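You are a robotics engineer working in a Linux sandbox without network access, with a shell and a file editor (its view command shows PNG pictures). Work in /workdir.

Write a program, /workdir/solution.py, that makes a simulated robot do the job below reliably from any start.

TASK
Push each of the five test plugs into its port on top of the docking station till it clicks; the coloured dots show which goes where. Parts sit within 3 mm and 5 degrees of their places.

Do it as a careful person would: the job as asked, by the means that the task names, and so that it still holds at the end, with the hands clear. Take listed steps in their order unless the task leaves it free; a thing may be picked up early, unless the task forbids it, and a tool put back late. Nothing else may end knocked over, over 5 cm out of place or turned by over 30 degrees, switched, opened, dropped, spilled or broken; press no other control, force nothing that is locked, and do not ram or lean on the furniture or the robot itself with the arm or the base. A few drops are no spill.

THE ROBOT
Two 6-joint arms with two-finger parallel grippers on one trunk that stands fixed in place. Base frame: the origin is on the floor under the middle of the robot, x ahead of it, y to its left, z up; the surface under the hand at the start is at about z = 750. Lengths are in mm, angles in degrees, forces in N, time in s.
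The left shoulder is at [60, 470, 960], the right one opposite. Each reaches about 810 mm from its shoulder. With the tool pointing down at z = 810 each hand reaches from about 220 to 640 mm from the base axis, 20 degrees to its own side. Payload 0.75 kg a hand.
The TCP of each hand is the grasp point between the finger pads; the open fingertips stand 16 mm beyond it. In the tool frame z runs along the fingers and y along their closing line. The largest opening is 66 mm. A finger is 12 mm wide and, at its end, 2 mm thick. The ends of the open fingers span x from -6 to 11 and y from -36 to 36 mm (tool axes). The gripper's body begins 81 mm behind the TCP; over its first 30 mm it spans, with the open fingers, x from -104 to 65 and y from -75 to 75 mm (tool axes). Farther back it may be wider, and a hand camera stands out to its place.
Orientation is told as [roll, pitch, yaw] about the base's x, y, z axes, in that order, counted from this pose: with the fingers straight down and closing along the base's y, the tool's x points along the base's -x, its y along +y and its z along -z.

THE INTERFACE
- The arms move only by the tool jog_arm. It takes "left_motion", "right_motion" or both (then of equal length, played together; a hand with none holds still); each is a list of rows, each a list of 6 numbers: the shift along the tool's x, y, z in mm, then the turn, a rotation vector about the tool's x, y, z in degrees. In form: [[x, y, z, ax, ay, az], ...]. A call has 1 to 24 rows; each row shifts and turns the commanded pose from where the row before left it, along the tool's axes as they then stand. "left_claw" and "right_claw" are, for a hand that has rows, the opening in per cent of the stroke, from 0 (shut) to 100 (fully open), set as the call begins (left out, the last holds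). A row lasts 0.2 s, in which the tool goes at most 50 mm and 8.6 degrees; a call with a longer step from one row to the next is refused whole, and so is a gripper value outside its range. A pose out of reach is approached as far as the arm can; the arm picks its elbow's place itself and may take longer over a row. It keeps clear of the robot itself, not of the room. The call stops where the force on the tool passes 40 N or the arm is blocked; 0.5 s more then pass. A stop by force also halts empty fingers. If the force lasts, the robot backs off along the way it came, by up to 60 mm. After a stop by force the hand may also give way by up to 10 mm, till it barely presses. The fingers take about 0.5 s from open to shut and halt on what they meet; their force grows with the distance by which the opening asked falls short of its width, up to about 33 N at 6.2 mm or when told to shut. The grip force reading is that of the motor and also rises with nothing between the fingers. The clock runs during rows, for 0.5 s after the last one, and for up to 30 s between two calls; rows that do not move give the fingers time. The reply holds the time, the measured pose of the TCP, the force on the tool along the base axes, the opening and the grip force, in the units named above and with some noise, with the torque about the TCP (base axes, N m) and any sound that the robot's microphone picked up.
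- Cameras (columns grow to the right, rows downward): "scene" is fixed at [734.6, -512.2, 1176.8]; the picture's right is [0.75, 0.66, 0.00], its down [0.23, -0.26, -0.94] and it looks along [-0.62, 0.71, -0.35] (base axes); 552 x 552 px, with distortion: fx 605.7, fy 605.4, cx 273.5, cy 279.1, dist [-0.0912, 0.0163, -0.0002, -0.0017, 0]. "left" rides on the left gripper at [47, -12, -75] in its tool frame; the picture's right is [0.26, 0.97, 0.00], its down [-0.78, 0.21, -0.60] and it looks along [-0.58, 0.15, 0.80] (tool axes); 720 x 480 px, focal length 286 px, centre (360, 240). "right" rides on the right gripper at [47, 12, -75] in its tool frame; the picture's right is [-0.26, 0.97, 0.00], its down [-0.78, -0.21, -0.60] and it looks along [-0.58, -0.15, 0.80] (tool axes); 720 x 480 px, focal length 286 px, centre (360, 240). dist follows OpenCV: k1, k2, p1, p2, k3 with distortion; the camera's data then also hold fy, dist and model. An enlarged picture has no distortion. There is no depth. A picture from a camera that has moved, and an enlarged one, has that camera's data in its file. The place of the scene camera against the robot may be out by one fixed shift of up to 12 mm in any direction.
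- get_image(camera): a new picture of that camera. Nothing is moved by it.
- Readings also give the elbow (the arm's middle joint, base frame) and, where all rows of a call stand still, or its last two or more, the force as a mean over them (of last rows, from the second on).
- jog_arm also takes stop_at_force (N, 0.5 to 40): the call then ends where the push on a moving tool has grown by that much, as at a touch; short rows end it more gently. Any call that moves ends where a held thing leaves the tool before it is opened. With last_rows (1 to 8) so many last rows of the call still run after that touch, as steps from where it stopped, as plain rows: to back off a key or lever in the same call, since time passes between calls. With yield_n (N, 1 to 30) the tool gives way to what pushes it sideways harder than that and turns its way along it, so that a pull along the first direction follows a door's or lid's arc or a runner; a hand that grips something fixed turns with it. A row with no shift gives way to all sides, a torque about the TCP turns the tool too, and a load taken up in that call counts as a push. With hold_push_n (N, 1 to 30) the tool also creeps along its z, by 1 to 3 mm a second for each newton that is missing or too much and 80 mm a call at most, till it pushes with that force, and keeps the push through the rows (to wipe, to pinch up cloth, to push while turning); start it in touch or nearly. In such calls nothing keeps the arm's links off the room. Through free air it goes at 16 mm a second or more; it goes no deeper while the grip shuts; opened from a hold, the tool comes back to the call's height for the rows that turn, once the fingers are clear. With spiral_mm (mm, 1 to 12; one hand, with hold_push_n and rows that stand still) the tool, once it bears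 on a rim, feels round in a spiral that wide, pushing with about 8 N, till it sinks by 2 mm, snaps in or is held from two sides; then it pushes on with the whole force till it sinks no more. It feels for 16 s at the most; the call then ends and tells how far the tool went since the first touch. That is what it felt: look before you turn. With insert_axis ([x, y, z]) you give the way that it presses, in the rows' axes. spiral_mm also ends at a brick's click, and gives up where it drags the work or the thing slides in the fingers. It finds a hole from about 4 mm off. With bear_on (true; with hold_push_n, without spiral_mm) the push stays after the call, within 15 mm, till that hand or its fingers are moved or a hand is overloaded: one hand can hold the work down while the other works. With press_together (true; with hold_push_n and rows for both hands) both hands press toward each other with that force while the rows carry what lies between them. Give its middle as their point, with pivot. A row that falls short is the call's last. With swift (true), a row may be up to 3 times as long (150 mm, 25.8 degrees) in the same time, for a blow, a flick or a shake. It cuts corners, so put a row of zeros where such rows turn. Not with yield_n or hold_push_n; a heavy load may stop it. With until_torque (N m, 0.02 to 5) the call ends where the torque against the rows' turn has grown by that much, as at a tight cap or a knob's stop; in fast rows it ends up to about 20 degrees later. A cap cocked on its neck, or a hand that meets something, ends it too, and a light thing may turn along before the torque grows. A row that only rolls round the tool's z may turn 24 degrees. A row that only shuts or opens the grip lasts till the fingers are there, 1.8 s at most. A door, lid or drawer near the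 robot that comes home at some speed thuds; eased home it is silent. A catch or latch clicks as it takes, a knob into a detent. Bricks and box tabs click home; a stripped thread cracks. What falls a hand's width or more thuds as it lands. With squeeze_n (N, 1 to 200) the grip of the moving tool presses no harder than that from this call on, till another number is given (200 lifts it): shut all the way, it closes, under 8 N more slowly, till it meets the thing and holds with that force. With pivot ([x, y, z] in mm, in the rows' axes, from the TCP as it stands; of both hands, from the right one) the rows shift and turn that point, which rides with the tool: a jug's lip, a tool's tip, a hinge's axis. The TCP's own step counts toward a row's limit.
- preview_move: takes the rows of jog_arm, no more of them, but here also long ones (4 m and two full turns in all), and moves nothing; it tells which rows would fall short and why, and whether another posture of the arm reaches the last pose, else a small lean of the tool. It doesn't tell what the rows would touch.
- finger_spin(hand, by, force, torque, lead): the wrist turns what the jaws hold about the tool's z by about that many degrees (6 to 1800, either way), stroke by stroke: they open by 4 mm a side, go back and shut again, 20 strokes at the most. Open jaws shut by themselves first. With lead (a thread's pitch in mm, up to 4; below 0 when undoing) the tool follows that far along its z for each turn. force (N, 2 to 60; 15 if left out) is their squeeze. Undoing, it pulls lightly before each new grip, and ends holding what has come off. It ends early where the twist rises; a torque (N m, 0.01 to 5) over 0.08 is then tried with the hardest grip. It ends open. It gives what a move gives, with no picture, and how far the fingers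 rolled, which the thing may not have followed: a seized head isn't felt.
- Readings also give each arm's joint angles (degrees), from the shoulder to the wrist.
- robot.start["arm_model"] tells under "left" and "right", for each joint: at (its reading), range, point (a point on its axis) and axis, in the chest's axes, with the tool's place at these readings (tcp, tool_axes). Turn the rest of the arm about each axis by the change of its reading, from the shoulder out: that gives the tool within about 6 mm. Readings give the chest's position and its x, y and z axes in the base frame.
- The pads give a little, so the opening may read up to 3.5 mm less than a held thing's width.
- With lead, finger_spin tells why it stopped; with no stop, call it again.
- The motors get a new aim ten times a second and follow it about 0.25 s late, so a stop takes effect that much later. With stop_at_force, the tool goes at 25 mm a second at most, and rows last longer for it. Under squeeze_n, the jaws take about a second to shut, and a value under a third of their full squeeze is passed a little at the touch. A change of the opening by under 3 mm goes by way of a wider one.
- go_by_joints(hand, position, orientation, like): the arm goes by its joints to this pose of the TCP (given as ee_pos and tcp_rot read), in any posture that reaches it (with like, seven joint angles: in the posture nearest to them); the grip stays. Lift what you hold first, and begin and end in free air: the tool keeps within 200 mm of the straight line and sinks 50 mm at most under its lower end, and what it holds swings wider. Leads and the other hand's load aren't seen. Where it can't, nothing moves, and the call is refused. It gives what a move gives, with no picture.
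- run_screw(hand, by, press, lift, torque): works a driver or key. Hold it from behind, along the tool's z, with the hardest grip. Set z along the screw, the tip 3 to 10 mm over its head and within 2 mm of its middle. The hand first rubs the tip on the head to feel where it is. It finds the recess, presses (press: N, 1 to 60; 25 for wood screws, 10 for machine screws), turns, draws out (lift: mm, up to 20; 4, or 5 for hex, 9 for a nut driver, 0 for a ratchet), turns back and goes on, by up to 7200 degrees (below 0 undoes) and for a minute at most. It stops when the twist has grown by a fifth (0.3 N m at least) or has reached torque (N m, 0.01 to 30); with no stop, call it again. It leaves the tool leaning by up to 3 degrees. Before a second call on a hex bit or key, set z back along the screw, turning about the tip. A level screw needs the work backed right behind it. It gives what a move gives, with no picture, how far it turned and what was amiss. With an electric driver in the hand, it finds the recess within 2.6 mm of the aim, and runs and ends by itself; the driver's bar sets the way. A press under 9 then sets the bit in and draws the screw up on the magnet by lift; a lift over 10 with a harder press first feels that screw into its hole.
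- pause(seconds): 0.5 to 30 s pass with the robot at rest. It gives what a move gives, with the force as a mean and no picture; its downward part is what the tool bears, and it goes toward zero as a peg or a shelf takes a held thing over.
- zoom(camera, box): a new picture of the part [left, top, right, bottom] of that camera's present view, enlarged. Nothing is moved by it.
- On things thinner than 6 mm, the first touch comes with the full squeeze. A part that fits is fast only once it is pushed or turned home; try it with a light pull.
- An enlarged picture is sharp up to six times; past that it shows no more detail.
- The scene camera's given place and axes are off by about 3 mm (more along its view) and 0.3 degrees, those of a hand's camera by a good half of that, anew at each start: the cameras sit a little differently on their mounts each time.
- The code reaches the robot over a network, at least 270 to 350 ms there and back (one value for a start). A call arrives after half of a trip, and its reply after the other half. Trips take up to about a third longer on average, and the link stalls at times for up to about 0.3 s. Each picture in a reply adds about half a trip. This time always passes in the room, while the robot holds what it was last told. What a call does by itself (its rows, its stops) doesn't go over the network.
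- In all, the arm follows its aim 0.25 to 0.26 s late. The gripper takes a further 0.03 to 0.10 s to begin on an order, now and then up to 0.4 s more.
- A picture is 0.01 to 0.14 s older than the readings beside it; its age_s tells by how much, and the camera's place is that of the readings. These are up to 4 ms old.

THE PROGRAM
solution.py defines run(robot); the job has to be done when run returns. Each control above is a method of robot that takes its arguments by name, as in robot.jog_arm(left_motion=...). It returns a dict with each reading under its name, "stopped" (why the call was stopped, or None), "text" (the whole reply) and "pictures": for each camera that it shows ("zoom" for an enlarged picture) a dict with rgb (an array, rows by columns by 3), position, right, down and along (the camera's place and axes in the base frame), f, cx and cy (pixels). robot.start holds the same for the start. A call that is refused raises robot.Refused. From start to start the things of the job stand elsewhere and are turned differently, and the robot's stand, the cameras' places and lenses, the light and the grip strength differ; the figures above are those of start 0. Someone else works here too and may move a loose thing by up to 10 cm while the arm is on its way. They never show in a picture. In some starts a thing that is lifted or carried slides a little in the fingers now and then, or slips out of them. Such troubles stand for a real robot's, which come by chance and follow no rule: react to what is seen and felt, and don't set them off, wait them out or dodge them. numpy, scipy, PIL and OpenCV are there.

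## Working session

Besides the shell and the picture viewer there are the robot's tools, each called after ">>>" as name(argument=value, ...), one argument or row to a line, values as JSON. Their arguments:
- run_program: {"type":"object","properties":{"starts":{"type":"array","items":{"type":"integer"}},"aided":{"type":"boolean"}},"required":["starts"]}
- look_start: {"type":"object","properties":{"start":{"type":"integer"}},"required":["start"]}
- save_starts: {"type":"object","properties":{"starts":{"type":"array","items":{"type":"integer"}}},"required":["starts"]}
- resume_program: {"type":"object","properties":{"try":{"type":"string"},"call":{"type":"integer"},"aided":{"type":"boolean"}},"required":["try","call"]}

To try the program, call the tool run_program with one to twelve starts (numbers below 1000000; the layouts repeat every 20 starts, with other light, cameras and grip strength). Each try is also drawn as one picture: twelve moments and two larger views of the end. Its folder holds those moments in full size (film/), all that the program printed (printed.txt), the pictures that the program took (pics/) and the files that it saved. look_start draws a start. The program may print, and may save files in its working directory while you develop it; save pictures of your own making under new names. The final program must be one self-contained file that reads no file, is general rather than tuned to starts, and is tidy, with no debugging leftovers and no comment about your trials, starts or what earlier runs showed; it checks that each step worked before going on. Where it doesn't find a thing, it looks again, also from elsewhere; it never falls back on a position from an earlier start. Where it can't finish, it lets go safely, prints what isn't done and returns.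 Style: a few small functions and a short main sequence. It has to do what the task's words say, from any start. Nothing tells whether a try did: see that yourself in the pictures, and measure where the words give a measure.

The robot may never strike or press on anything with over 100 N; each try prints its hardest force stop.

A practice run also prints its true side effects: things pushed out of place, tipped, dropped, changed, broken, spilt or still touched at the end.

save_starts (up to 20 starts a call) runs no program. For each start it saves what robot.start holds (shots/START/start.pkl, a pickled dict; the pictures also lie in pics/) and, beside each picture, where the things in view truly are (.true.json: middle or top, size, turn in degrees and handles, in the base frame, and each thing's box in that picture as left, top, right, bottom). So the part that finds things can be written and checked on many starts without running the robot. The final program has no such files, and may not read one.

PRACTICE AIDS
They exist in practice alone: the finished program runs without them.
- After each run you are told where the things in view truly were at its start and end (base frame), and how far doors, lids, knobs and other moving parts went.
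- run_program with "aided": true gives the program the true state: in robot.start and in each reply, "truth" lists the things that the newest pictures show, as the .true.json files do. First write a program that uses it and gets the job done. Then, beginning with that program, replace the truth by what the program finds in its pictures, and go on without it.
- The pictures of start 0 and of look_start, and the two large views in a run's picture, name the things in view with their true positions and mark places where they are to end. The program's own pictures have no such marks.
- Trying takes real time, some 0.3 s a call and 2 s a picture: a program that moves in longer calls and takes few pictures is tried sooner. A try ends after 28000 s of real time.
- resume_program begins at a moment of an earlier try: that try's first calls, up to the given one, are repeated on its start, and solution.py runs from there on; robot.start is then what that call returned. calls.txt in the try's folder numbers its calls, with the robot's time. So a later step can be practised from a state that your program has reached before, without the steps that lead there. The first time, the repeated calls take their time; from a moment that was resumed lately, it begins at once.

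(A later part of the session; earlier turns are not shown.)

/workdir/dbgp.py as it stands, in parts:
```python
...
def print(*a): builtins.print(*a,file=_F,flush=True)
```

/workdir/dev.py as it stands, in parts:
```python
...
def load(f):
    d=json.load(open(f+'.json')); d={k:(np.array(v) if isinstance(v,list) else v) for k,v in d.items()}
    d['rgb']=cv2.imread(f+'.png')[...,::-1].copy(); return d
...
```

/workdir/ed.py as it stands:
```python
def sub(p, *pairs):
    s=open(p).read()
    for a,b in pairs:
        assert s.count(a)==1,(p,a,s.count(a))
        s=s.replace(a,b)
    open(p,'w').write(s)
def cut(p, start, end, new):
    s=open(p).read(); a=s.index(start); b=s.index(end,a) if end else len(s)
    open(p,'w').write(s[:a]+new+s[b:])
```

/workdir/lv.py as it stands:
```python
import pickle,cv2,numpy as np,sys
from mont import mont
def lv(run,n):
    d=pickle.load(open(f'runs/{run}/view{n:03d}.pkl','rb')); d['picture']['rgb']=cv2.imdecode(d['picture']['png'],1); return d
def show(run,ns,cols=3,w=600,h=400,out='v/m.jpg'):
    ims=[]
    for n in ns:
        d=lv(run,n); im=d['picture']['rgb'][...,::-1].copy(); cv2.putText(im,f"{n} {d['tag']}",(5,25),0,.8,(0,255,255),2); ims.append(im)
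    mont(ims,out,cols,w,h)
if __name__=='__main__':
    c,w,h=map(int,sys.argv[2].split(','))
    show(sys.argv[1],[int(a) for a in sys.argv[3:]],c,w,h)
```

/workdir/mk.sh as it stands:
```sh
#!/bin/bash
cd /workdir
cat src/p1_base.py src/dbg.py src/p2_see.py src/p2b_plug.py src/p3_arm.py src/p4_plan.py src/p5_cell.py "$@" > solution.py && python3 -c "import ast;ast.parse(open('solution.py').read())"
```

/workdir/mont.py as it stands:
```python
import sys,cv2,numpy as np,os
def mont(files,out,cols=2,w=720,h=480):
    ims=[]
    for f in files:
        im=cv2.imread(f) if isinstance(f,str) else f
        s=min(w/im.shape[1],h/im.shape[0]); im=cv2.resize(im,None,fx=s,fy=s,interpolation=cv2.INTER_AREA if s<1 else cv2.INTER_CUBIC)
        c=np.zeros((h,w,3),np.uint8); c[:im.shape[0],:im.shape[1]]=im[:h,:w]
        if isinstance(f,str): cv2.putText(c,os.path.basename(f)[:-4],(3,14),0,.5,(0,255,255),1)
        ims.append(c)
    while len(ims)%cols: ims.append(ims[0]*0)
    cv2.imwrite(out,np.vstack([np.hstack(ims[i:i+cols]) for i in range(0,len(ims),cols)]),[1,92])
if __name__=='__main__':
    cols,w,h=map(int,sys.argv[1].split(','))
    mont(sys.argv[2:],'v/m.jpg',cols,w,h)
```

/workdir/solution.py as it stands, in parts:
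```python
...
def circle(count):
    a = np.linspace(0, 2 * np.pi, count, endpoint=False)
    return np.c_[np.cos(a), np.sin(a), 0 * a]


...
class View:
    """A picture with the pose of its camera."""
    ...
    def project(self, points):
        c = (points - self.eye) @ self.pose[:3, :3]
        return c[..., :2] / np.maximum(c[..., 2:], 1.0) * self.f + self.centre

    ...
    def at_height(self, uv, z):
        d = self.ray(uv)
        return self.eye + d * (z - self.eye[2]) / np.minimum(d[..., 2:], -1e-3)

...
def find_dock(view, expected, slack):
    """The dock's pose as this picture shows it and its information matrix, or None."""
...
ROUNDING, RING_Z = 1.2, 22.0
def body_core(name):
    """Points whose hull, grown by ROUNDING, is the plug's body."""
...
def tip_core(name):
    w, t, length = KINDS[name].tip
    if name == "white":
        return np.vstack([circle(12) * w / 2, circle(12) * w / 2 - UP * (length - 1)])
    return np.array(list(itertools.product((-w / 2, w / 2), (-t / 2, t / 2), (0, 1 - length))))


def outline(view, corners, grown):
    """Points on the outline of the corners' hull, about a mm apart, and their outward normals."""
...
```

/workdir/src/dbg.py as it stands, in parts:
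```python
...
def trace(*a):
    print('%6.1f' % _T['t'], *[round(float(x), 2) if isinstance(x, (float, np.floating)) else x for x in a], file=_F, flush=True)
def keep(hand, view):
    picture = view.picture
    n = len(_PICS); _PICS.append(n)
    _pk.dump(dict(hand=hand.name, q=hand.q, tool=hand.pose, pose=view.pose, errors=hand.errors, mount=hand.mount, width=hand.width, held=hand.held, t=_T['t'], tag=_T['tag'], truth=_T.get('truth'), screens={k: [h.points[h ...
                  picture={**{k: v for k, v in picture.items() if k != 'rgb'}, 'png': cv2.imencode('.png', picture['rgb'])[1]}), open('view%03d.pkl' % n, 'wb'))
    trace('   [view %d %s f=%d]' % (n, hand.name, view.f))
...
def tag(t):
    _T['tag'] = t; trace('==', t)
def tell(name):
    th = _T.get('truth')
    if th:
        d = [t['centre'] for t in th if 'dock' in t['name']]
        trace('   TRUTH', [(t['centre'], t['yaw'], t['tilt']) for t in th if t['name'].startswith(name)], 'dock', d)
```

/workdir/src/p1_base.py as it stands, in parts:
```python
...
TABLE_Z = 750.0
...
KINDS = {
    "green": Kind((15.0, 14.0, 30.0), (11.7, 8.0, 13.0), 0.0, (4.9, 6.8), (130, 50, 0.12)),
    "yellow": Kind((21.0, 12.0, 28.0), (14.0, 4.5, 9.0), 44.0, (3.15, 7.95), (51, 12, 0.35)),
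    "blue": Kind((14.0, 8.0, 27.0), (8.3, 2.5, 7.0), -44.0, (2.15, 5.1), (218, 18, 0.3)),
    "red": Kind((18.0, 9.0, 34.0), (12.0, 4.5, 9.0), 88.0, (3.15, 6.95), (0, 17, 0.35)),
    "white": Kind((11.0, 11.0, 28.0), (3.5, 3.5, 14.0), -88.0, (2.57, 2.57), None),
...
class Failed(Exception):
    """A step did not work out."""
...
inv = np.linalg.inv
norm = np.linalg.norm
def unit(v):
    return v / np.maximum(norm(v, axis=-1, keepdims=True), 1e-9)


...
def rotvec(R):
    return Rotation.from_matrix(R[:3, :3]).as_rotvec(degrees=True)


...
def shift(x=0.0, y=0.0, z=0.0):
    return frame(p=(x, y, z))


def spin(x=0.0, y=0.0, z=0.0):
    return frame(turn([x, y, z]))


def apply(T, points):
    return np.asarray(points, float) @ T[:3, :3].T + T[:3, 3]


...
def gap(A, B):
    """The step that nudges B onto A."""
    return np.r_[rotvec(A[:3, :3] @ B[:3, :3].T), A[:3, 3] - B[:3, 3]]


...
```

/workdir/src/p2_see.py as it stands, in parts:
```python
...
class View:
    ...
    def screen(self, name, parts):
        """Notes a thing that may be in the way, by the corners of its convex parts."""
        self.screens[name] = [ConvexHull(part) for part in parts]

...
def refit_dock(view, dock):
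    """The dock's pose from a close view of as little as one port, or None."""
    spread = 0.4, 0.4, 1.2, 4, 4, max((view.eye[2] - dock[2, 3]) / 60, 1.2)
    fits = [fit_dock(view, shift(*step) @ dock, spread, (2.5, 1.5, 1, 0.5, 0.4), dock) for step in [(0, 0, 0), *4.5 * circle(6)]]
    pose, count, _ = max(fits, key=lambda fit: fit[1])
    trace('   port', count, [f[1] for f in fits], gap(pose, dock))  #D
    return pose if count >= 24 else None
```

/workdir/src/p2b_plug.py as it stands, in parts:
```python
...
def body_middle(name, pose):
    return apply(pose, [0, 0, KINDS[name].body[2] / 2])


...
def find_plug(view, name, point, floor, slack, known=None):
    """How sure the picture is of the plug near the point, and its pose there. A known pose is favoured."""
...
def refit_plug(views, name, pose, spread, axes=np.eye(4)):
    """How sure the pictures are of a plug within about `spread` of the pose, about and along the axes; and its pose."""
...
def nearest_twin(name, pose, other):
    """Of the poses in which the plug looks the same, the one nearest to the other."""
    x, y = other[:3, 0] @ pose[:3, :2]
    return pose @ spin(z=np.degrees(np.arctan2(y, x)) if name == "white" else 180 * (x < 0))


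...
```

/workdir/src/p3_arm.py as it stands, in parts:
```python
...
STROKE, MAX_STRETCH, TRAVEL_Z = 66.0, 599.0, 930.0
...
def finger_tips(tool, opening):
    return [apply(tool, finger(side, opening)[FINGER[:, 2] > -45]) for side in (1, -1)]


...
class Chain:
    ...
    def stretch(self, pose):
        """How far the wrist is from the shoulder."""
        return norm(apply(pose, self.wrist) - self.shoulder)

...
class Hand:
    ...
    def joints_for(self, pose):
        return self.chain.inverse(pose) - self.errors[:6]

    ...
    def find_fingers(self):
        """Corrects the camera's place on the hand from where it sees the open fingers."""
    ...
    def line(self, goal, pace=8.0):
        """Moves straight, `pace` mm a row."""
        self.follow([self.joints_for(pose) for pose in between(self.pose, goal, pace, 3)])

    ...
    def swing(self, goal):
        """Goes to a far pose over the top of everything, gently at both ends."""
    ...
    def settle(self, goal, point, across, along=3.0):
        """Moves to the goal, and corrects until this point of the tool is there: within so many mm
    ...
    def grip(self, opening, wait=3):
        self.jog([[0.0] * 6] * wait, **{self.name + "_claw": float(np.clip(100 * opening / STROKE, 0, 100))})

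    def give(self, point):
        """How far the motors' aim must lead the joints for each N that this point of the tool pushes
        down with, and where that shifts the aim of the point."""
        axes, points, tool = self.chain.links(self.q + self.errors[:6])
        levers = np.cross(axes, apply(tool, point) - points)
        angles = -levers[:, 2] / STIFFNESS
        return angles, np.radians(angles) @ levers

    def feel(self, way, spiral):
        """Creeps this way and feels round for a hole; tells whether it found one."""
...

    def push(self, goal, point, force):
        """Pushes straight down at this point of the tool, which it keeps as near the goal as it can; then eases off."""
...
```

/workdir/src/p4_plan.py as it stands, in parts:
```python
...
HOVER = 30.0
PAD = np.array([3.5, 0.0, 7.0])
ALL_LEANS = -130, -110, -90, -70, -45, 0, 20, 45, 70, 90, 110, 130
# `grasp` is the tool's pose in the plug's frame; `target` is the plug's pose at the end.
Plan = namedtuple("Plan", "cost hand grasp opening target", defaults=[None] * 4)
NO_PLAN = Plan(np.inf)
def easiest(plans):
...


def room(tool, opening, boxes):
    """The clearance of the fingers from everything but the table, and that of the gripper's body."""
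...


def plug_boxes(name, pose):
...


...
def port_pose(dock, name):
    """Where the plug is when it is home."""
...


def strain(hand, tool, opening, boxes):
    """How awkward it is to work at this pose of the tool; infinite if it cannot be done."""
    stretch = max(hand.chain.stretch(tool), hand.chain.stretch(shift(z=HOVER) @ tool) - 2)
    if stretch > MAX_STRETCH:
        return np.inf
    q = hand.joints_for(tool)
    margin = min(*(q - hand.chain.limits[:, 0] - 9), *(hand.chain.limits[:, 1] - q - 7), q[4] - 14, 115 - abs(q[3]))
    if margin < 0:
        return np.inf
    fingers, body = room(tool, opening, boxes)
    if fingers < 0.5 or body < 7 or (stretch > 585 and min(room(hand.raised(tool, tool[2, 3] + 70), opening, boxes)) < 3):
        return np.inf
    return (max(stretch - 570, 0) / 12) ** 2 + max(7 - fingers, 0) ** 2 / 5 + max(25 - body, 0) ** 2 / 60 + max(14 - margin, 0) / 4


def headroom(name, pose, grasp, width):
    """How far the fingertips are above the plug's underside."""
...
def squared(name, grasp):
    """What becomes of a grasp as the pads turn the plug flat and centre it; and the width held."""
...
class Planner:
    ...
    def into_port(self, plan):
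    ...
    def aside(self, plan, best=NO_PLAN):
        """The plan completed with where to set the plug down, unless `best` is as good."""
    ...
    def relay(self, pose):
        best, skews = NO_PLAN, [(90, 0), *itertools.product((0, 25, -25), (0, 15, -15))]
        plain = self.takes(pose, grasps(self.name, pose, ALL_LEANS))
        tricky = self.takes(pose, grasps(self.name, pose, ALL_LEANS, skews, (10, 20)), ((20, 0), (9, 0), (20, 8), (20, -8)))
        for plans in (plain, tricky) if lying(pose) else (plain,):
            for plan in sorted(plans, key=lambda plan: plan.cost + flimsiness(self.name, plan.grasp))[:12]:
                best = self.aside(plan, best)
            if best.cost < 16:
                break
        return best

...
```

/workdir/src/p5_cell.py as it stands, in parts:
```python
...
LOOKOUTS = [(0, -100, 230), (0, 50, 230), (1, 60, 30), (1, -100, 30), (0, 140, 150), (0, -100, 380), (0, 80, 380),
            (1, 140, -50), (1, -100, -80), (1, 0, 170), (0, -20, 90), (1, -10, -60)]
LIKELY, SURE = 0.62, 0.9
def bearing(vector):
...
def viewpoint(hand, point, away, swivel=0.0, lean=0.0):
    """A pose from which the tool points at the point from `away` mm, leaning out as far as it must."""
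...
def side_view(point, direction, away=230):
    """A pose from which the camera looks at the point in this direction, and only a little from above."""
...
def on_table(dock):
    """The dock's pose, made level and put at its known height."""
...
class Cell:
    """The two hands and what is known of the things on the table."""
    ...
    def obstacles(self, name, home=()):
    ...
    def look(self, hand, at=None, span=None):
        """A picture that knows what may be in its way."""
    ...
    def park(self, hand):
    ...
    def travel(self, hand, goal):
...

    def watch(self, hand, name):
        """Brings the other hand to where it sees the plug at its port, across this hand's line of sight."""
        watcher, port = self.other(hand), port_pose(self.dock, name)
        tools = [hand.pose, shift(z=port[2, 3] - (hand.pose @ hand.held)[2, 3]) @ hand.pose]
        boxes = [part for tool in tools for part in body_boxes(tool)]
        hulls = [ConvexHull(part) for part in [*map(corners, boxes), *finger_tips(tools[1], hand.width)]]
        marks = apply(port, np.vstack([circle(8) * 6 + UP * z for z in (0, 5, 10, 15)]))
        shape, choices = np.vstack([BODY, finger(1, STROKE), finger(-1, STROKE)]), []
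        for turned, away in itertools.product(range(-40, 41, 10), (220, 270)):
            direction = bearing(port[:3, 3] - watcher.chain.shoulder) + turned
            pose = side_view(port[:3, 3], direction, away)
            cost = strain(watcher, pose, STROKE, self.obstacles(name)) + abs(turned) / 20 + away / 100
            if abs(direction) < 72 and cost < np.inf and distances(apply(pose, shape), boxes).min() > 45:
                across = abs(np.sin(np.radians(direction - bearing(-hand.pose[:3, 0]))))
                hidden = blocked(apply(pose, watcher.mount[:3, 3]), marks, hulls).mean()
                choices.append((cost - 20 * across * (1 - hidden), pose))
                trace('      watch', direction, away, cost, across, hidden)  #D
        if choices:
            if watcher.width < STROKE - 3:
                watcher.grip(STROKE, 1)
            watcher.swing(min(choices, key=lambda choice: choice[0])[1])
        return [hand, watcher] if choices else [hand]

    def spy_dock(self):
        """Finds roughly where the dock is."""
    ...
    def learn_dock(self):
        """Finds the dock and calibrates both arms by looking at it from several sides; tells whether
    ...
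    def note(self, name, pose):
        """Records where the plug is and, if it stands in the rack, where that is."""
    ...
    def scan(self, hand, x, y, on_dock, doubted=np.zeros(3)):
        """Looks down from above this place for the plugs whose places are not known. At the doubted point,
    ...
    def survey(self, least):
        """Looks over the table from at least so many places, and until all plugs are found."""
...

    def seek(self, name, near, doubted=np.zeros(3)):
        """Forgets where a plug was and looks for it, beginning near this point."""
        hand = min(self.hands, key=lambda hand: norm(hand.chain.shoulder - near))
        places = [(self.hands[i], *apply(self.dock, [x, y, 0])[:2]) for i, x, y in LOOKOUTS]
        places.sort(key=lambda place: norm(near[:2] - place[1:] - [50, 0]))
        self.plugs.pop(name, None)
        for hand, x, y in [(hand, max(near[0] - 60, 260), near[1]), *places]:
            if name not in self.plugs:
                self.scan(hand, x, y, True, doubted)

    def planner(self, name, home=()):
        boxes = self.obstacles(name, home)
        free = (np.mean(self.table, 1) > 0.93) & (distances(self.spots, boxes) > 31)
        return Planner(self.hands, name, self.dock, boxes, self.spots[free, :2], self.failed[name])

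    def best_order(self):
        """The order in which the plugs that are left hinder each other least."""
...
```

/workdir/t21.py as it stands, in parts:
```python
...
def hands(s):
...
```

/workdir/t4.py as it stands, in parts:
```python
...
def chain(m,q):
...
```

```bash
cd /workdir; python3 - <<'E'
from ed import *
sub('src/p4_plan.py',
('ALL_LEANS = -130, -110, -90, -70, -45, 0, 20, 45, 70, 90, 110, 130','ALL_LEANS = -130, -110, -100, -90, -70, -45, 0, 20, 45, 70, 90, 100, 110, 120, 130'),
('if fingers < 0.5 or body < 7 or','if fingers < 0.5 or body < 4 or'),
('''    return (max(stretch - 570, 0) / 12) ** 2 + max(7 - fingers, 0) ** 2 / 5 + max(25 - body, 0) ** 2 / 60 + max(14 - margin, 0) / 4
''','''    cramped = max(7 - fingers, 0) ** 2 / 5 + max(25 - body, 0) ** 2 / 60 + 3 * max(8 - body, 0)
    return cramped + (max(stretch - 570, 0) / 12) ** 2 + max(14 - margin, 0) / 4
'''),
('itertools.product((0, 25, -25), (0, 15, -15))','itertools.product((0, 25, -25), (0, 12, -12, 22, -22))'))
cut('src/p5_cell.py','    def seek(','    def planner(','''    def seek(self, name, near):
        """Forgets where a plug was and looks for it, beginning near this point. A poor sight of it at
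        that very point counts only if it shows nowhere else."""
        hand = min(self.hands, key=lambda hand: norm(hand.chain.shoulder - near))
        places = [(self.hands[i], *apply(self.dock, [x, y, 0])[:2]) for i, x, y in LOOKOUTS]
        places.sort(key=lambda place: norm(near[:2] - place[1:] - [50, 0]))
        places.insert(0, (hand, max(near[0] - 60, 260), near[1]))
        self.plugs.pop(name, None)
        for count, place in enumerate(places + places[:3]):
            if name not in self.plugs:
                self.scan(*place, True, near * (count < len(places)))

''')
E
cat > src/p6_job.py <<'E'


# ---------------------------------------------------------------- taking a plug

SHOWN = 0.5


def sight_plug(cell, name, plan):
    """Brings the open fingers over the plug and measures it from there."""
    hand, known = plan.hand, cell.plugs[name]
    hand.grip(plan.opening, 1)
    cell.travel(hand, shift(z=HOVER) @ known @ plan.grasp)
    middle = body_middle(name, known)
    floor = TABLE_Z if middle[2] < cell.dock[2, 3] else cell.dock[2, 3]
    tag('near ' + name)  #D
    score, pose = find_plug(cell.look(hand, middle, 80), name, middle, floor, 15, known)
    tell(name)  #D
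    if score < LIKELY:
        cell.seek(name, middle)
        raise Failed("it did not show where it had been")
    cell.note(name, nearest_twin(name, pose, known))
    change = gap(cell.plugs[name], known)
    trace('   change', change)  #D
    if norm(change[:3]) > 10 or norm(change[3:]) > 12:
        raise Failed("it lies otherwise than it seemed")
    return cell.plugs[name]


def take(cell, name, plan):
    """Picks the plug up."""
    hand, width = plan.hand, squared(name, plan.grasp)[1]
    cell.failed[name].append(cell.plugs[name] @ plan.grasp)
    pose = sight_plug(cell, name, plan)
    hand.settle(shift(z=22) @ pose @ plan.grasp, PAD, 2)
    hand.line(shift(z=7) @ pose @ plan.grasp, pace=5)
    tag('between ' + name)  #D
    share, closer = refit_plug([cell.look(hand, body_middle(name, pose), 70)], name, pose, (1, 1, 4, 3, 3, 1.5))
    pose = closer if share > SHOWN else pose
    touching = headroom(name, pose, plan.grasp, width) < 2.5
    hand.settle(shift(z=-2 * touching) @ pose @ plan.grasp, PAD, 2, 2 + 4 * touching)
    grasp = inv(pose) @ hand.pose
    trace('   grasp off', inv(plan.grasp)[:3, :3] @ gap(grasp, plan.grasp)[3:], 'headroom', headroom(name, pose, grasp, width))  #D
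    hand.grip(width + 5)
    hand.grip(0, 4)
    if abs(hand.width + 1.5 - width) > 2.7:
        hand.grip(plan.opening)
        hand.line(shift(z=HOVER) @ hand.pose, pace=5)
        raise Failed("the fingers did not close on it squarely")
    hand.held = inv(squared(name, grasp)[0])
    hand.line(shift(z=HOVER) @ hand.pose, pace=5)
    tag('held ' + name)  #D
    look_at_held(cell, hand, name)
    cell.failed[name].pop()


def empty(hand, name):
    return hand.width < KINDS[name].body[1] - 4


def measure_held(hand, name, views):
    """Updates how the plug sits in the fingers; tells whether the pictures show that."""
    if empty(hand, name):
        raise Failed("it slipped out of the fingers")
    spread = (1.2, 1.2, 1.2, 2.5, 0.6, 2.5) if len(views) == 1 else (1.5, 4, 1.5, 3.5, 1.0, 3.5)
    share, pose = refit_plug(views, name, hand.pose @ hand.held, spread, hand.pose)
    for pivot in (0, 18, -18, 36, -36, 54, -54) if share < SHOWN + 0.15 else ():
        guess = hand.pose @ shift(*PAD) @ spin(y=pivot) @ shift(*-PAD) @ hand.held
        better, other = refit_plug(views, name, guess, (2, 6, 2, 6, 1.0, 6), hand.pose)
        if better - 0.12 > share:
            share, pose = better - 0.12, other
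    trace('   HELD', name, share, len(views), np.kron(np.eye(2), hand.pose[:3, :3].T) @ gap(pose, hand.pose @ hand.held))  #D
    tell(name)  #D
    if share > SHOWN:
        hand.held = inv(hand.pose) @ pose
    return share > SHOWN


def look_at_held(cell, hand, name):
    measure_held(hand, name, [cell.look(hand, body_middle(name, hand.pose @ hand.held), 70)])


def release(hand, name):
    """Lets go gently, with time for the plug to come to rest between the fingers, and draws the hand up."""
    width, hand.held = squared(name, inv(hand.held))[1], None
    hand.grip(width + 4, 5)
    hand.grip(width + 11)
    hand.line(shift(z=HOVER) @ hand.pose, pace=6)


def set_down(cell, name, plan):
    """Puts the held plug on the table."""
    hand, target = plan.hand, plan.target
    cell.travel(hand, shift(z=HOVER) @ target @ inv(hand.held))
    tag('down ' + name)  #D
    look_at_held(cell, hand, name)
    goal = target @ inv(hand.held)
    hand.line(shift(z=8) @ goal)
    hand.line(shift(z=-3 - min(headroom(name, target, inv(hand.held), hand.width), 0)) @ goal, pace=3)
    cell.plugs[name] = shift(*(hand.pose @ hand.held - target)[:2, 3]) @ target
    release(hand, name)
    tell(name)  #D


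# ---------------------------------------------------------------- plugging in

def tilt(pose):
    return np.degrees(np.arccos(min(pose[2, 2], 1)))


def sight_port(cell, name, hands, plug):
    """Pictures from these hands of the port and of the plug that is at about this pose. The first hand's picture
    tells where the dock is; the others are set to agree with it. Only those are returned that show the dock."""
    views, point = [], (port_pose(cell.dock, name)[:3, 3] + body_middle(name, plug)) / 2
    for hand in hands:
        view = cell.look(hand, point, 110)
        view.screen(name, map(corners, plug_boxes(name, plug)))
        dock = refit_dock(view, cell.dock)
        if dock is not None and hand is hands[0]:
            cell.dock = on_table(dock)
        if dock is not None:
            view.pose = cell.dock @ inv(dock) @ view.pose
            views.append(view)
    return views


class Insertion:
    """Takes the held plug into its port, watched from two sides."""

    def __init__(self, cell, name, plan):
        self.cell, self.name, self.hand = cell, name, plan.hand
        self.seat, self.length = inv(cell.dock) @ plan.target, KINDS[name].tip[2]
        self.hands = [self.hand]

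    @property
    def tip(self):
        return apply(self.hand.held, [0, 0, -self.length])

    @property
    def miss(self):
        """Where the plug's tip is from the middle of the port's mouth."""
        return apply(self.hand.pose, self.tip) - (self.cell.dock @ self.seat)[:3, 3]

    def goal(self, height):
        """The tool's pose with the plug upright and its tip so high above the mouth."""
        goal = shift(z=self.length + height) @ self.cell.dock @ self.seat @ inv(self.hand.held)
        if strain(self.hand, goal, self.hand.width, self.cell.obstacles(self.name)) == np.inf:
            trace('   AWKWARD', self.hand.chain.stretch(goal), self.hand.joints_for(goal), room(goal, self.hand.width, self.cell.obstacles(self.name)))  #D
        return goal

    def measure(self, what):
        tag(what + ' ' + self.name)  #D
        views = sight_port(self.cell, self.name, self.hands, self.hand.pose @ self.hand.held)
        shown = bool(views) and measure_held(self.hand, self.name, views)
        trace('   MISS', self.miss, rotvec(self.hand.pose @ self.hand.held @ inv(self.cell.dock @ self.seat)))  #D
        return shown

    def arrive(self):
        cell, hand = self.cell, self.hand
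        cell.travel(hand, self.goal(36))
        tag('over ' + self.name)  #D
        if not sight_port(cell, self.name, [hand], hand.pose @ hand.held):
            before, cell.dock = cell.dock, cell.spy_dock()
            if norm(gap(cell.dock, before)) > 8:
                raise Failed("the docking station has moved")
            cell.travel(hand, self.goal(36))
        self.hands = cell.watch(hand, self.name)

    def aim(self):
        """Brings the tip just over the mouth; tells whether it is seen to be there."""
        hand = self.hand
        way = unit(hand.give(self.tip)[1] * [0.5, 0.5, 1])
        hand.settle(self.goal(15), PAD, 5, 5)
        before = hand.held
        if not self.measure('high') or norm(gap(hand.held, before)[:3]) > 20:
            return False
        hand.line(shift(*way / way[2] * 8) @ self.goal(0), pace=4)
        for _ in range(3):
            hand.settle(shift(*way / way[2] * 3.5) @ self.goal(0), self.tip, 0.8)
            if not self.measure('last'):
                return False
            if norm((self.miss - way / way[2] * self.miss[2])[:2]) < 1.2 and tilt(hand.pose @ hand.held) < 2.5:
                break
        return True

    def press(self, spiral):
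        """Feels for the port and pushes; tells whether the plug is in it."""
        hand = self.hand
        hand.clicked = False
        sank = hand.feel(unit(hand.give(self.tip)[1] * [0.5, 0.5, 1]), spiral)
        trace('   FELT', self.name, sank, hand.clicked, self.miss)  #D
        for force in 14, 20, 0:
            shown = self.measure('pressed')
            if hand.clicked and (not shown or tilt(hand.pose @ hand.held) < 3):
                break
            if not shown or self.miss[2] > -2.5 or norm(self.miss[:2]) > 3:
                return hand.clicked
            if force:
                hand.push(self.goal(max(self.miss[2] - 3, -self.length)), self.tip, force)
                trace('   PUSHED', self.name, force, hand.clicked, self.miss)  #D
        return True

    def run(self):
        """Tells whether the plug has been left in its port."""
        cell, name, hand = self.cell, self.name, self.hand
        self.arrive()
        for spiral in 3, 5, 7:
            if not self.aim():
                break
            if self.press(spiral):
                cell.seated.add(name)
                cell.clicked.update([name] * hand.clicked)
                cell.park(cell.other(hand))
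                release(hand, name)
                return True
        return False


def press_down(cell, name):
    """Presses on the back of a plug in its port with shut fingers, to click it home and to set it upright."""
    back, fingertip = [0, 0, KINDS[name].body[2]], np.array([9.5, 0, 16])
    top = apply(port_pose(cell.dock, name), back)
    choices = [(hand, viewpoint(hand, top, 0, swivel, 12) @ shift(*-fingertip)) for hand in cell.hands for swivel in (0, 20, -20)]
    hand, tool = min(choices, key=lambda c: strain(*c, 0, cell.obstacles(name)) + 20 * c[1][2, 2])
    hand.grip(30, 1)
    cell.travel(hand, shift(z=22) @ tool)
    tag('thumb ' + name)  #D
    views = sight_port(cell, name, cell.watch(hand, name, 22), port_pose(cell.dock, name))
    share, pose = find_in_port(cell, name, views)
    if share < SHOWN:
        return
    start, end = (shift(*apply(T, back) - top) @ tool for T in (pose, port_pose(cell.dock, name)))
    hand.grip(0)
    hand.clicked = False
    hand.settle(shift(z=4) @ start, fingertip, 0.8)
    for force in 12, 22:
        if force == 12 or name not in cell.clicked:
            hand.push(end, fingertip, force)
            cell.clicked.update([name] * hand.clicked)
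            trace('   THUMB', name, force, hand.clicked)  #D
    hand.line(shift(z=22) @ hand.pose, pace=5)
    cell.park(cell.other(hand))


def find_in_port(cell, name, views):
    if not views:
        return 0.0, None
    home = port_pose(cell.dock, name)
    share, pose = max((refit_plug(views, name, shift(z=z) @ home, (4, 4, 2, 1, 1, 2.5)) for z in (1, 5)), key=lambda fit: fit[0])
    trace('   INPORT', name, share, len(views), gap(pose, home))  #D
    tell(name)  #D
    return share, pose


def inspect(cell):
    """Measures the plugs in their ports from both sides. Forgets those that are not there, and returns those that
    still have to be pressed down."""
    middle, amiss = cell.dock[:3, 3], []
    for hand in cell.hands:
        hand.grip(STROKE, 1)
        cell.park(hand)
    for hand in cell.hands:
        hand.swing(side_view(middle, np.clip(bearing(middle - hand.chain.shoulder), -50, 50)))
    for name in sorted(cell.seated):
        tag('inspect ' + name)  #D
        share, pose = find_in_port(cell, name, sight_port(cell, name, cell.hands, port_pose(cell.dock, name)))
        if share < SHOWN:
            trace('NOT HOME', name)  #D
            cell.seated.remove(name)
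            cell.clicked.discard(name)
            del cell.plugs[name]
        elif tilt(pose) > 3 or pose[2, 3] - cell.dock[2, 3] > 2.2 or name not in cell.clicked:
            amiss.append(name)
    return amiss


# ---------------------------------------------------------------- the job

def next_move(cell, name, stuck):
    """What to do with the plug as it now lies or is held. One that is `stuck` is only set down."""
    for hand in cell.hands:
        if hand.held is not None:
            hand.grip(0)
            if not empty(hand, name):
                planner, held = cell.planner(name), Plan(0, hand, inv(hand.held))
                plan = NO_PLAN if stuck else planner.into_port(held)
                back = held._replace(cost=1000, target=cell.plugs[name])
                return plan if plan.cost < 20 else easiest([plan, planner.aside(held), back])
            hand.held = None
            cell.seek(name, hand.pose[:3, 3])
    for again in False, True:
        if again and name in cell.plugs:
            cell.seek(name, body_middle(name, cell.plugs[name]))
        plan = cell.planner(name).plan(cell.plugs[name]) if name in cell.plugs else NO_PLAN
        if plan.cost < np.inf:
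            return plan
    return NO_PLAN


def plug_in(cell, name):
    """Gets one plug into its port, by way of the table if it has to be taken anew."""
    stuck = False
    for tries_left in range(9, -3, -1):
        try:
            plan = next_move(cell, name, stuck or tries_left <= 0)
            if plan.hand is None or (plan.hand.held is None and tries_left <= 0):
                return
            trace('PLAN', name, plan.hand.name, plan.cost, 'open', plan.opening, 'lean', np.degrees(np.arctan2(-plan.grasp[2, 0], -plan.grasp[2, 2])), plan.target[:3, 3], 'stretch', plan.hand.chain.stretch(plan.target @ plan.grasp))  #D
            if plan.hand.held is None:
                take(cell, name, plan)
            stuck = plan.target[2, 3] > cell.dock[2, 3] - 10
            if not stuck:
                set_down(cell, name, plan)
            elif Insertion(cell, name, plan).run():
                return
        except Failed as trouble:
            print(f"The {name} plug: {trouble}.")
            trace('FAILED', name, trouble)  #D


def run(robot):
    cell = Cell(robot)
    _T['truth'] = robot.start.get('truth')  #D
    try:
        for hand in cell.hands:
            hand.find_fingers()
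        if not any(cell.learn_dock() for _ in range(3)):
            raise Failed("the docking station could not be measured")
        for lookouts in 4, 0, 0, 0:
            cell.survey(lookouts)
            for name in cell.best_order():
                plug_in(cell, name)
                if name in cell.seated - cell.clicked:
                    press_down(cell, name)
            amiss = inspect(cell)
            for name in amiss:
                press_down(cell, name)
            if len(cell.seated) == len(KINDS) and not amiss:
                break
        for hand in cell.hands:
            cell.park(hand)
    except (Failed, robot.Refused) as trouble:
        print(f"Stopped: {trouble}.")
    missing = [name for name in KINDS if name not in cell.clicked]
    print("Not plugged in: " + ", ".join(missing) if missing else "All five plugs clicked home.")
E
python3 - <<'E'
from ed import *
sub('src/p5_cell.py',('''    def watch(self, hand, name):
        """Brings the other hand to where it sees the plug at its port, across this hand's line of sight."""''','''    def watch(self, hand, name, descent):
        """Brings the other hand to where it sees the plug at its port, across the line of sight of this hand,
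        which is to come down by so much. Returns the hands that see it."""'''),
('shift(z=port[2, 3] - (hand.pose @ hand.held)[2, 3]) @ hand.pose]','shift(z=-descent) @ hand.pose]'))
sub('src/p6_job.py',('cell.watch(hand, self.name)','cell.watch(hand, self.name, 36 + self.length)'))
E
```

```text
(no output)
```

```bash
cd /workdir; python3 - <<'E'
from ed import *
sub('src/p6_job.py',
('''        goal = shift(z=self.length + height) @ self.cell.dock @ self.seat @ inv(self.hand.held)
        if strain(self.hand, goal, self.hand.width, self.cell.obstacles(self.name)) == np.inf:
            trace('   AWKWARD', self.hand.chain.stretch(goal), self.hand.joints_for(goal), room(goal, self.hand.width, self.cell.obstacles(self.name)))  #D
        return goal
''','''        slid = gap(*(squared(self.name, grasp)[0] for grasp in (inv(self.hand.held), self.grasp)))
        if norm(slid[:3]) > 20 or norm(slid[3:]) > 13:
            raise Failed("it has slid in the fingers")
        return shift(z=self.length + height) @ self.cell.dock @ self.seat @ inv(self.hand.held)
'''),
('self.cell, self.name, self.hand = cell, name, plan.hand','self.cell, self.name, self.hand, self.grasp = cell, name, plan.hand, plan.grasp'),
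('''        before = hand.held
        if not self.measure('high') or norm(gap(hand.held, before)[:3]) > 20:
''','''        if not self.measure('high'):
'''),
('''    for name in sorted(cell.seated):
        tag('inspect ' + name)  #D
''','''    tag('inspect dock')  #D
    found = find_dock(cell.look(cell.left, middle, 240), cell.dock, 70)
    cell.dock = on_table(found[0]) if found else cell.dock
    for name in sorted(cell.seated):
        tag('inspect ' + name)  #D
'''))
E
./mk.sh src/p6_job.py; python3 -m pyflakes solution.py 2>/dev/null | head
cat > ld.py <<'E'
import pickle,json,time,glob
exec(''.join(open(f'src/{p}.py').read() for p in ('p1_base','p2_see','p2b_plug','p3_arm','p4_plan','p5_cell','p6_job')))
from lv import lv
from mont import mont
np.set_printoptions(precision=2, suppress=True, linewidth=200)
def trace(*a): pass
def tag(*a): pass
def tell(*a): pass
def getview(run,n):
    d=lv(run,n); v=View(d['picture'],d['pose'])
    if 'screens' in d:
        for k,parts in d['screens'].items(): v.screen(k if isinstance(k,str) else str(k),parts)
    else: v.screen('f',finger_tips(d['tool'],d['width']))
    return d,v
def draw(view,name,pose,e=None,crop=True,im=None):
    im=(255*(view.rgb[...,::-1]/255)**.7).astype(np.uint8).copy() if im is None else im
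    for core,g,c in ((body_core(name),ROUNDING,(255,0,255)),(tip_core(name),0,(255,255,0))):
        uv=view.project(outline(view,apply(pose,core),g)[0])
        if e is None: cv2.polylines(im,[np.round(uv*16).astype(np.int32)],True,c,1,cv2.LINE_AA,4)
    if e is not None:
        for p,ok in zip(view.project(e.points+e.normals*np.where(abs(e.miss)<99,e.miss,0)[:,None]),abs(e.miss*e.scale)):
            cv2.circle(im,tuple(np.round(p*16).astype(int)),14,(0,255,0) if ok<1.5 else (0,0,255) if ok<99 else (255,0,255),-1,cv2.LINE_AA,4)
    if crop:
        uv=view.project(apply(pose,np.vstack([body_core(name),tip_core(name)]))); c=(uv.min(0)+uv.max(0))/2; r=np.ptp(uv,axis=0).max()*.7+8
        x0,y0=np.clip(c-r,0,[700,460]).astype(int); x1,y1=np.maximum(c+r,[x0+10,y0+10]).astype(int); im=im[y0:y1,x0:x1]
    return im
def views(run,tags):
    for n in range(len(glob.glob(f'runs/{run}/view*'))):
        d=pickle.load(open(f'runs/{run}/view{n:03d}.pkl','rb'))
        if d['tag'].startswith(tags): yield (n,*getview(run,n))
E
sed -i "s/screens={k: \[/screens={k if isinstance(k, str) else k.name: [/" src/dbg.py; ./mk.sh src/p6_job.py
cat > t42.py <<'E'
exec(open('ld.py').read())
import sys
# regression of find_plug on old near/far views
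for run,ns,name in (('014_start3',[51,52,53,58,60],'yellow'),('014_start15',[14,46,69,103,159,163,220],'white'),('014_start12',[14,15,123,124,172,229],'white'),('014_start16',[13,14,38,39,40],None)):
  for n in ns:
    d,v=getview(run,n); nm=d['tag'].split()[1]
    t=[t for t in d['truth'] if t['name'].startswith(nm)]
    p=v.at_height(np.array([360.,240]),756)
    t0=time.time(); sc,pose=find_plug(v,nm,p,750,20)
    print(run,n,d['tag'],'%.2f'%sc,pose is not None and body_middle(nm,pose),pose is not None and pose[:3,2],t and t[0]['centre'],'%.1fs'%(time.time()-t0))
E
python3 t42.py
```

```text
014_start3 51 near yellow 0.77 [365.35  62.73 759.92] [-0.12 -0.99 -0.02] [368.0, 74.0, 758.0] 1.2s
014_start3 52 near yellow 1.16 [366.31  65.52 762.01] [-0.1  -0.96  0.26] [368.0, 74.0, 758.0] 1.2s
014_start3 53 near yellow 0.70 [365.38  60.43 757.63] [-0.11 -0.99 -0.02] [368.0, 74.0, 758.0] 1.0s
014_start3 58 near yellow 1.24 [335.9  153.74 761.11] [-0.35 -0.94  0.  ] [339.0, 161.0, 756.0] 1.0s
014_start3 60 far yellow 1.21 [336.71 155.42 755.2 ] [-0.36 -0.93  0.  ] [339.0, 161.0, 756.0] 0.9s
014_start15 14 far white 0.75 [471.52   6.06 755.73] [ 0.15  0.99 -0.  ] [477.0, 5.0, 755.0] 1.0s
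014_start15 46 near white 0.53 [485.81  19.05 749.36] [ 0.14  0.99 -0.  ] [477.0, 5.0, 755.0] 1.4s
014_start15 69 far white 0.77 [471.32   5.58 755.73] [0.15 0.99 0.  ] [477.0, 5.0, 755.0] 1.0s
014_start15 103 near white 0.47 [484.5   19.08 750.16] [ 0.13  0.99 -0.01] [477.0, 5.0, 755.0] 1.1s
014_start15 159 near white 0.81 [476.58   8.6  761.28] [0.14 0.99 0.01] [477.0, 5.0, 755.0] 1.1s
014_start15 163 near white 0.34 [475.21  14.6  757.16] [0.17 0.99 0.01] [472.0, 8.0, 756.0] 1.6s
014_start15 220 near white 0.43 [472.19  11.28 760.9 ] [0.2  0.98 0.07] [472.0, 8.0, 756.0] 1.6s
014_start12 14 far white 0.44 [406.01   1.1  749.66] [-0.99 -0.1  -0.  ] [284.0, -129.0, 755.0] 1.1s
014_start12 15 far white 0.41 [465.17   6.92 750.47] [ 1.    0.09 -0.  ] [284.0, -129.0, 755.0] 1.2s
014_start12 123 far white 0.66 [ 285.77 -127.79  756.77] [0.9  0.44 0.  ] [284.0, -129.0, 755.0] 1.2s
014_start12 124 near white 0.68 [ 287.06 -124.43  759.18] [0.9  0.44 0.01] [284.0, -129.0, 755.0] 1.0s
014_start12 172 near white 0.87 [ 549.88 -269.54  768.68] [-0.01  0.03 -1.  ] [552.0, -276.0, 771.0] 1.1s
014_start12 229 near white 0.79 [ 551.29 -271.67  768.7 ] [-0.  0. -1.] [552.0, -276.0, 771.0] 1.2s
014_start16 13 far white 0.49 [481.98  95.37 750.73] [1.   0.04 0.  ] [565.0, -43.0, 755.0] 0.8s
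014_start16 14 far white 0.49 [421.01  92.4  749.83] [-1.   -0.06 -0.  ] [565.0, -43.0, 755.0] 0.7s
014_start16 38 far blue 1.41 [353.63  55.44 763.28] [-0.97 -0.23  0.02] [358.0, 54.0, 757.0] 0.7s
014_start16 39 near blue 0.73 [358.3   51.57 761.7 ] [0.97 0.23 0.02] [358.0, 54.0, 757.0] 0.9s
014_start16 40 near blue 1.12 [353.97  53.7  762.19] [-0.97 -0.24  0.01] [358.0, 54.0, 757.0] 0.8s
```

```bash
cd /workdir; ls; cat mk.sh; wc -l src/*.py solution.py; cat src/p1_base.py src/dbg.py
```

```text
arm0.py
dbg.txt
dbgp.py
dev.py
e1.py
e2.py
e3.py
e4.py
e5.py
ed.py
fits10.pkl
fits20.pkl
kin.py
ld.py
lib0.py
lv.py
mk.sh
mont.py
o1.txt
o2.txt
pics
runs
shots
show_truth.py
sight21.pkl
sm.py
solution.py
src
src_old1
src_old2
start0
t1.py
t10.py
t11.py
t12.py
t13.py
t14.py
t15.py
t16.py
t17.py
t18.py
t19.py
t2.py
t20.py
t21.py
t22.py
t23.py
t24.py
t25.py
t26.py
t27.py
t3.py
t30.py
t31.py
t32.py
t33.py
t34.py
t35.py
t36.py
t4.py
t40.py
t41.py
t42.py
t5.py
t6.py
t7.py
t8.py
v
vis.py
#!/bin/bash
cd /workdir
cat src/p1_base.py src/dbg.py src/p2_see.py src/p2b_plug.py src/p3_arm.py src/p4_plan.py src/p5_cell.py "$@" > solution.py && python3 -c "import ast;ast.parse(open('solution.py').read())"
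    25 src/dbg.py
    40 src/e_fric.py
    14 src/e_line.py
    32 src/e_press.py
    11 src/e_resume.py
    46 src/e_tilt.py
   128 src/p1_base.py
   231 src/p2_see.py
   245 src/p2b_plug.py
   290 src/p3_arm.py
   182 src/p4_plan.py
   202 src/p5_cell.py
   346 src/p6_job.py
  1649 solution.py
  3441 total
"""Pushes the five test plugs into their ports on the docking station.

Lengths are in mm, angles in degrees, poses are 4 x 4 matrices. The arms are calibrated against
the dock, and each plug is measured on the table, in the fingers and above its port.
"""
import functools
import itertools
import re
from collections import namedtuple

import cv2
import numpy as np
from scipy.ndimage import gaussian_filter1d, map_coordinates
from scipy.optimize import least_squares
from scipy.spatial import ConvexHull
from scipy.spatial.transform import Rotation

TABLE_Z = 750.0
DOCK_HEIGHT, RACK_HEIGHT = 86.0, 22.0
UP = np.array([0.0, 0.0, 1.0])
DOWN = np.diag([-1.0, 1.0, -1.0])

# A plug's frame: origin where the tip leaves the body, z towards its back, x along its wide side.
# The dock's frame: origin in the middle of its top, y along the row of ports, z up.
# A colour is its hue, how far the hue may be off, and its least saturation.
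Kind = namedtuple("Kind", "body tip port_y rim colour")
KINDS = {
    "green": Kind((15.0, 14.0, 30.0), (11.7, 8.0, 13.0), 0.0, (4.9, 6.8), (130, 50, 0.12)),
    "yellow": Kind((21.0, 12.0, 28.0), (14.0, 4.5, 9.0), 44.0, (3.15, 7.95), (51, 12, 0.35)),
    "blue": Kind((14.0, 8.0, 27.0), (8.3, 2.5, 7.0), -44.0, (2.15, 5.1), (218, 18, 0.3)),
    "red": Kind((18.0, 9.0, 34.0), (12.0, 4.5, 9.0), 88.0, (3.15, 6.95), (0, 17, 0.35)),
    "white": Kind((11.0, 11.0, 28.0), (3.5, 3.5, 14.0), -88.0, (2.57, 2.57), None),
}
RACK_SLOTS = {"red": 40.0, "blue": -40.0}


class Failed(Exception):
    """A step did not work out."""


# ---------------------------------------------------------------- geometry

inv = np.linalg.inv
norm = np.linalg.norm


def unit(v):
    return v / np.maximum(norm(v, axis=-1, keepdims=True), 1e-9)


def turn(vector):
    return Rotation.from_rotvec(np.array(vector, float), degrees=True).as_matrix()


def rotvec(R):
    return Rotation.from_matrix(R[:3, :3]).as_rotvec(degrees=True)


def frame(R=np.eye(3), p=(0, 0, 0)):
    T = np.eye(4)
    T[:3, :3], T[:3, 3] = R, p
    return T


def shift(x=0.0, y=0.0, z=0.0):
    return frame(p=(x, y, z))


def spin(x=0.0, y=0.0, z=0.0):
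    return frame(turn([x, y, z]))


def apply(T, points):
    return np.asarray(points, float) @ T[:3, :3].T + T[:3, 3]


def nudged(T, step):
    """T turned about its own origin by step[:3] and shifted by step[3:], in the outer axes."""
    return frame(turn(step[:3]) @ T[:3, :3], T[:3, 3] + step[3:])


def gap(A, B):
    """The step that nudges B onto A."""
    return np.r_[rotvec(A[:3, :3] @ B[:3, :3].T), A[:3, 3] - B[:3, 3]]


def between(A, B, length, angle):
    """The poses on the straight way from A to B, in steps of at most this length and angle."""
    step = gap(B, A)
    count = int(max(norm(step[3:]) / length, norm(step[:3]) / angle)) + 1
    return [nudged(A, step * i / count) for i in range(1, count + 1)]


def either(first, second):
    return second if first is None else first


def box(low, high, pose=np.eye(4)):
    """The pose of a box's middle, and its half sizes."""
    return pose @ shift(*np.add(low, high) / 2), np.subtract(high, low) / 2


def corners(box):
    return apply(box[0], box[1] * list(itertools.product((-1, 1), repeat=3)))


def distances(points, boxes):
    """From each point to the nearest box; below zero inside."""
    poses, halves = (np.array(column) for column in zip(*boxes))
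    d = abs((points - poses[:, None, :3, 3]) @ poses[:, :3, :3]) - halves[:, None]
    return (np.sqrt(np.square(np.maximum(d, 0)).sum(2)) + np.minimum(d.max(2), 0)).min(0)


def blocked(eye, points, hulls):
    """Which of the points these convex hulls hide from the eye."""
    ends, hidden = points + 3 * unit(eye - points), np.zeros(len(points), bool)
    for faces in (hull.equations for hull in hulls):
        a, b = faces[:, :3] @ eye + faces[:, 3], ends @ faces[:, :3].T + faces[:, 3]
        crossing = a / np.where(a == b, 1e-9, a - b)
        enters = np.where(a > 0, np.where(b > 0, 1, crossing), 0).max(1)
        hidden |= enters < np.where((a <= 0) & (b > 0), crossing, 1).min(1)
    return hidden


def circle(count):
    a = np.linspace(0, 2 * np.pi, count, endpoint=False)
    return np.c_[np.cos(a), np.sin(a), 0 * a]


import pickle as _pk, time as _tm
_F = open('dbg.txt', 'w'); _PICS = []; _T = {'t': 0, 'tag': ''}
np.set_printoptions(precision=2, suppress=True, linewidth=200)
def trace(*a):
    print('%6.1f' % _T['t'], *[round(float(x), 2) if isinstance(x, (float, np.floating)) else x for x in a], file=_F, flush=True)
def keep(hand, view):
    picture = view.picture
    n = len(_PICS); _PICS.append(n)
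    _pk.dump(dict(hand=hand.name, q=hand.q, tool=hand.pose, pose=view.pose, errors=hand.errors, mount=hand.mount, width=hand.width, held=hand.held, t=_T['t'], tag=_T['tag'], truth=_T.get('truth'), screens={k if isinstance(k, str) else k.name: [h.points[h.vertices] for h in v] for k, v in view.screens.items()}, dock=_T.get('dock'), plugs=_T.get('plugs'),
                  picture={**{k: v for k, v in picture.items() if k != 'rgb'}, 'png': cv2.imencode('.png', picture['rgb'])[1]}), open('view%03d.pkl' % n, 'wb'))
    trace('   [view %d %s f=%d]' % (n, hand.name, view.f))
def note(hand, reply, n, options):
    _T['t'] = reply['time']
    if reply.get('truth'): _T['truth'] = reply['truth']
    extra = [l for l in reply['text'].splitlines() if not l.startswith(('time', 'left_', 'right_', 'chest', 'left joints', 'right joints'))]
    trace('      jog', hand.name[0], n, options or '', hand.pose[:3, 3], 'F', np.array(reply[hand.name + '_force']), 'w', hand.width, reply['stopped'] or '', ' | '.join(l for l in extra if not l.startswith('stopped')))

def tag(t):
    _T['tag'] = t; trace('==', t)
def tell(name):
    th = _T.get('truth')
    if th:
        d = [t['centre'] for t in th if 'dock' in t['name']]
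        trace('   TRUTH', [(t['centre'], t['yaw'], t['tilt']) for t in th if t['name'].startswith(name)], 'dock', d)
```

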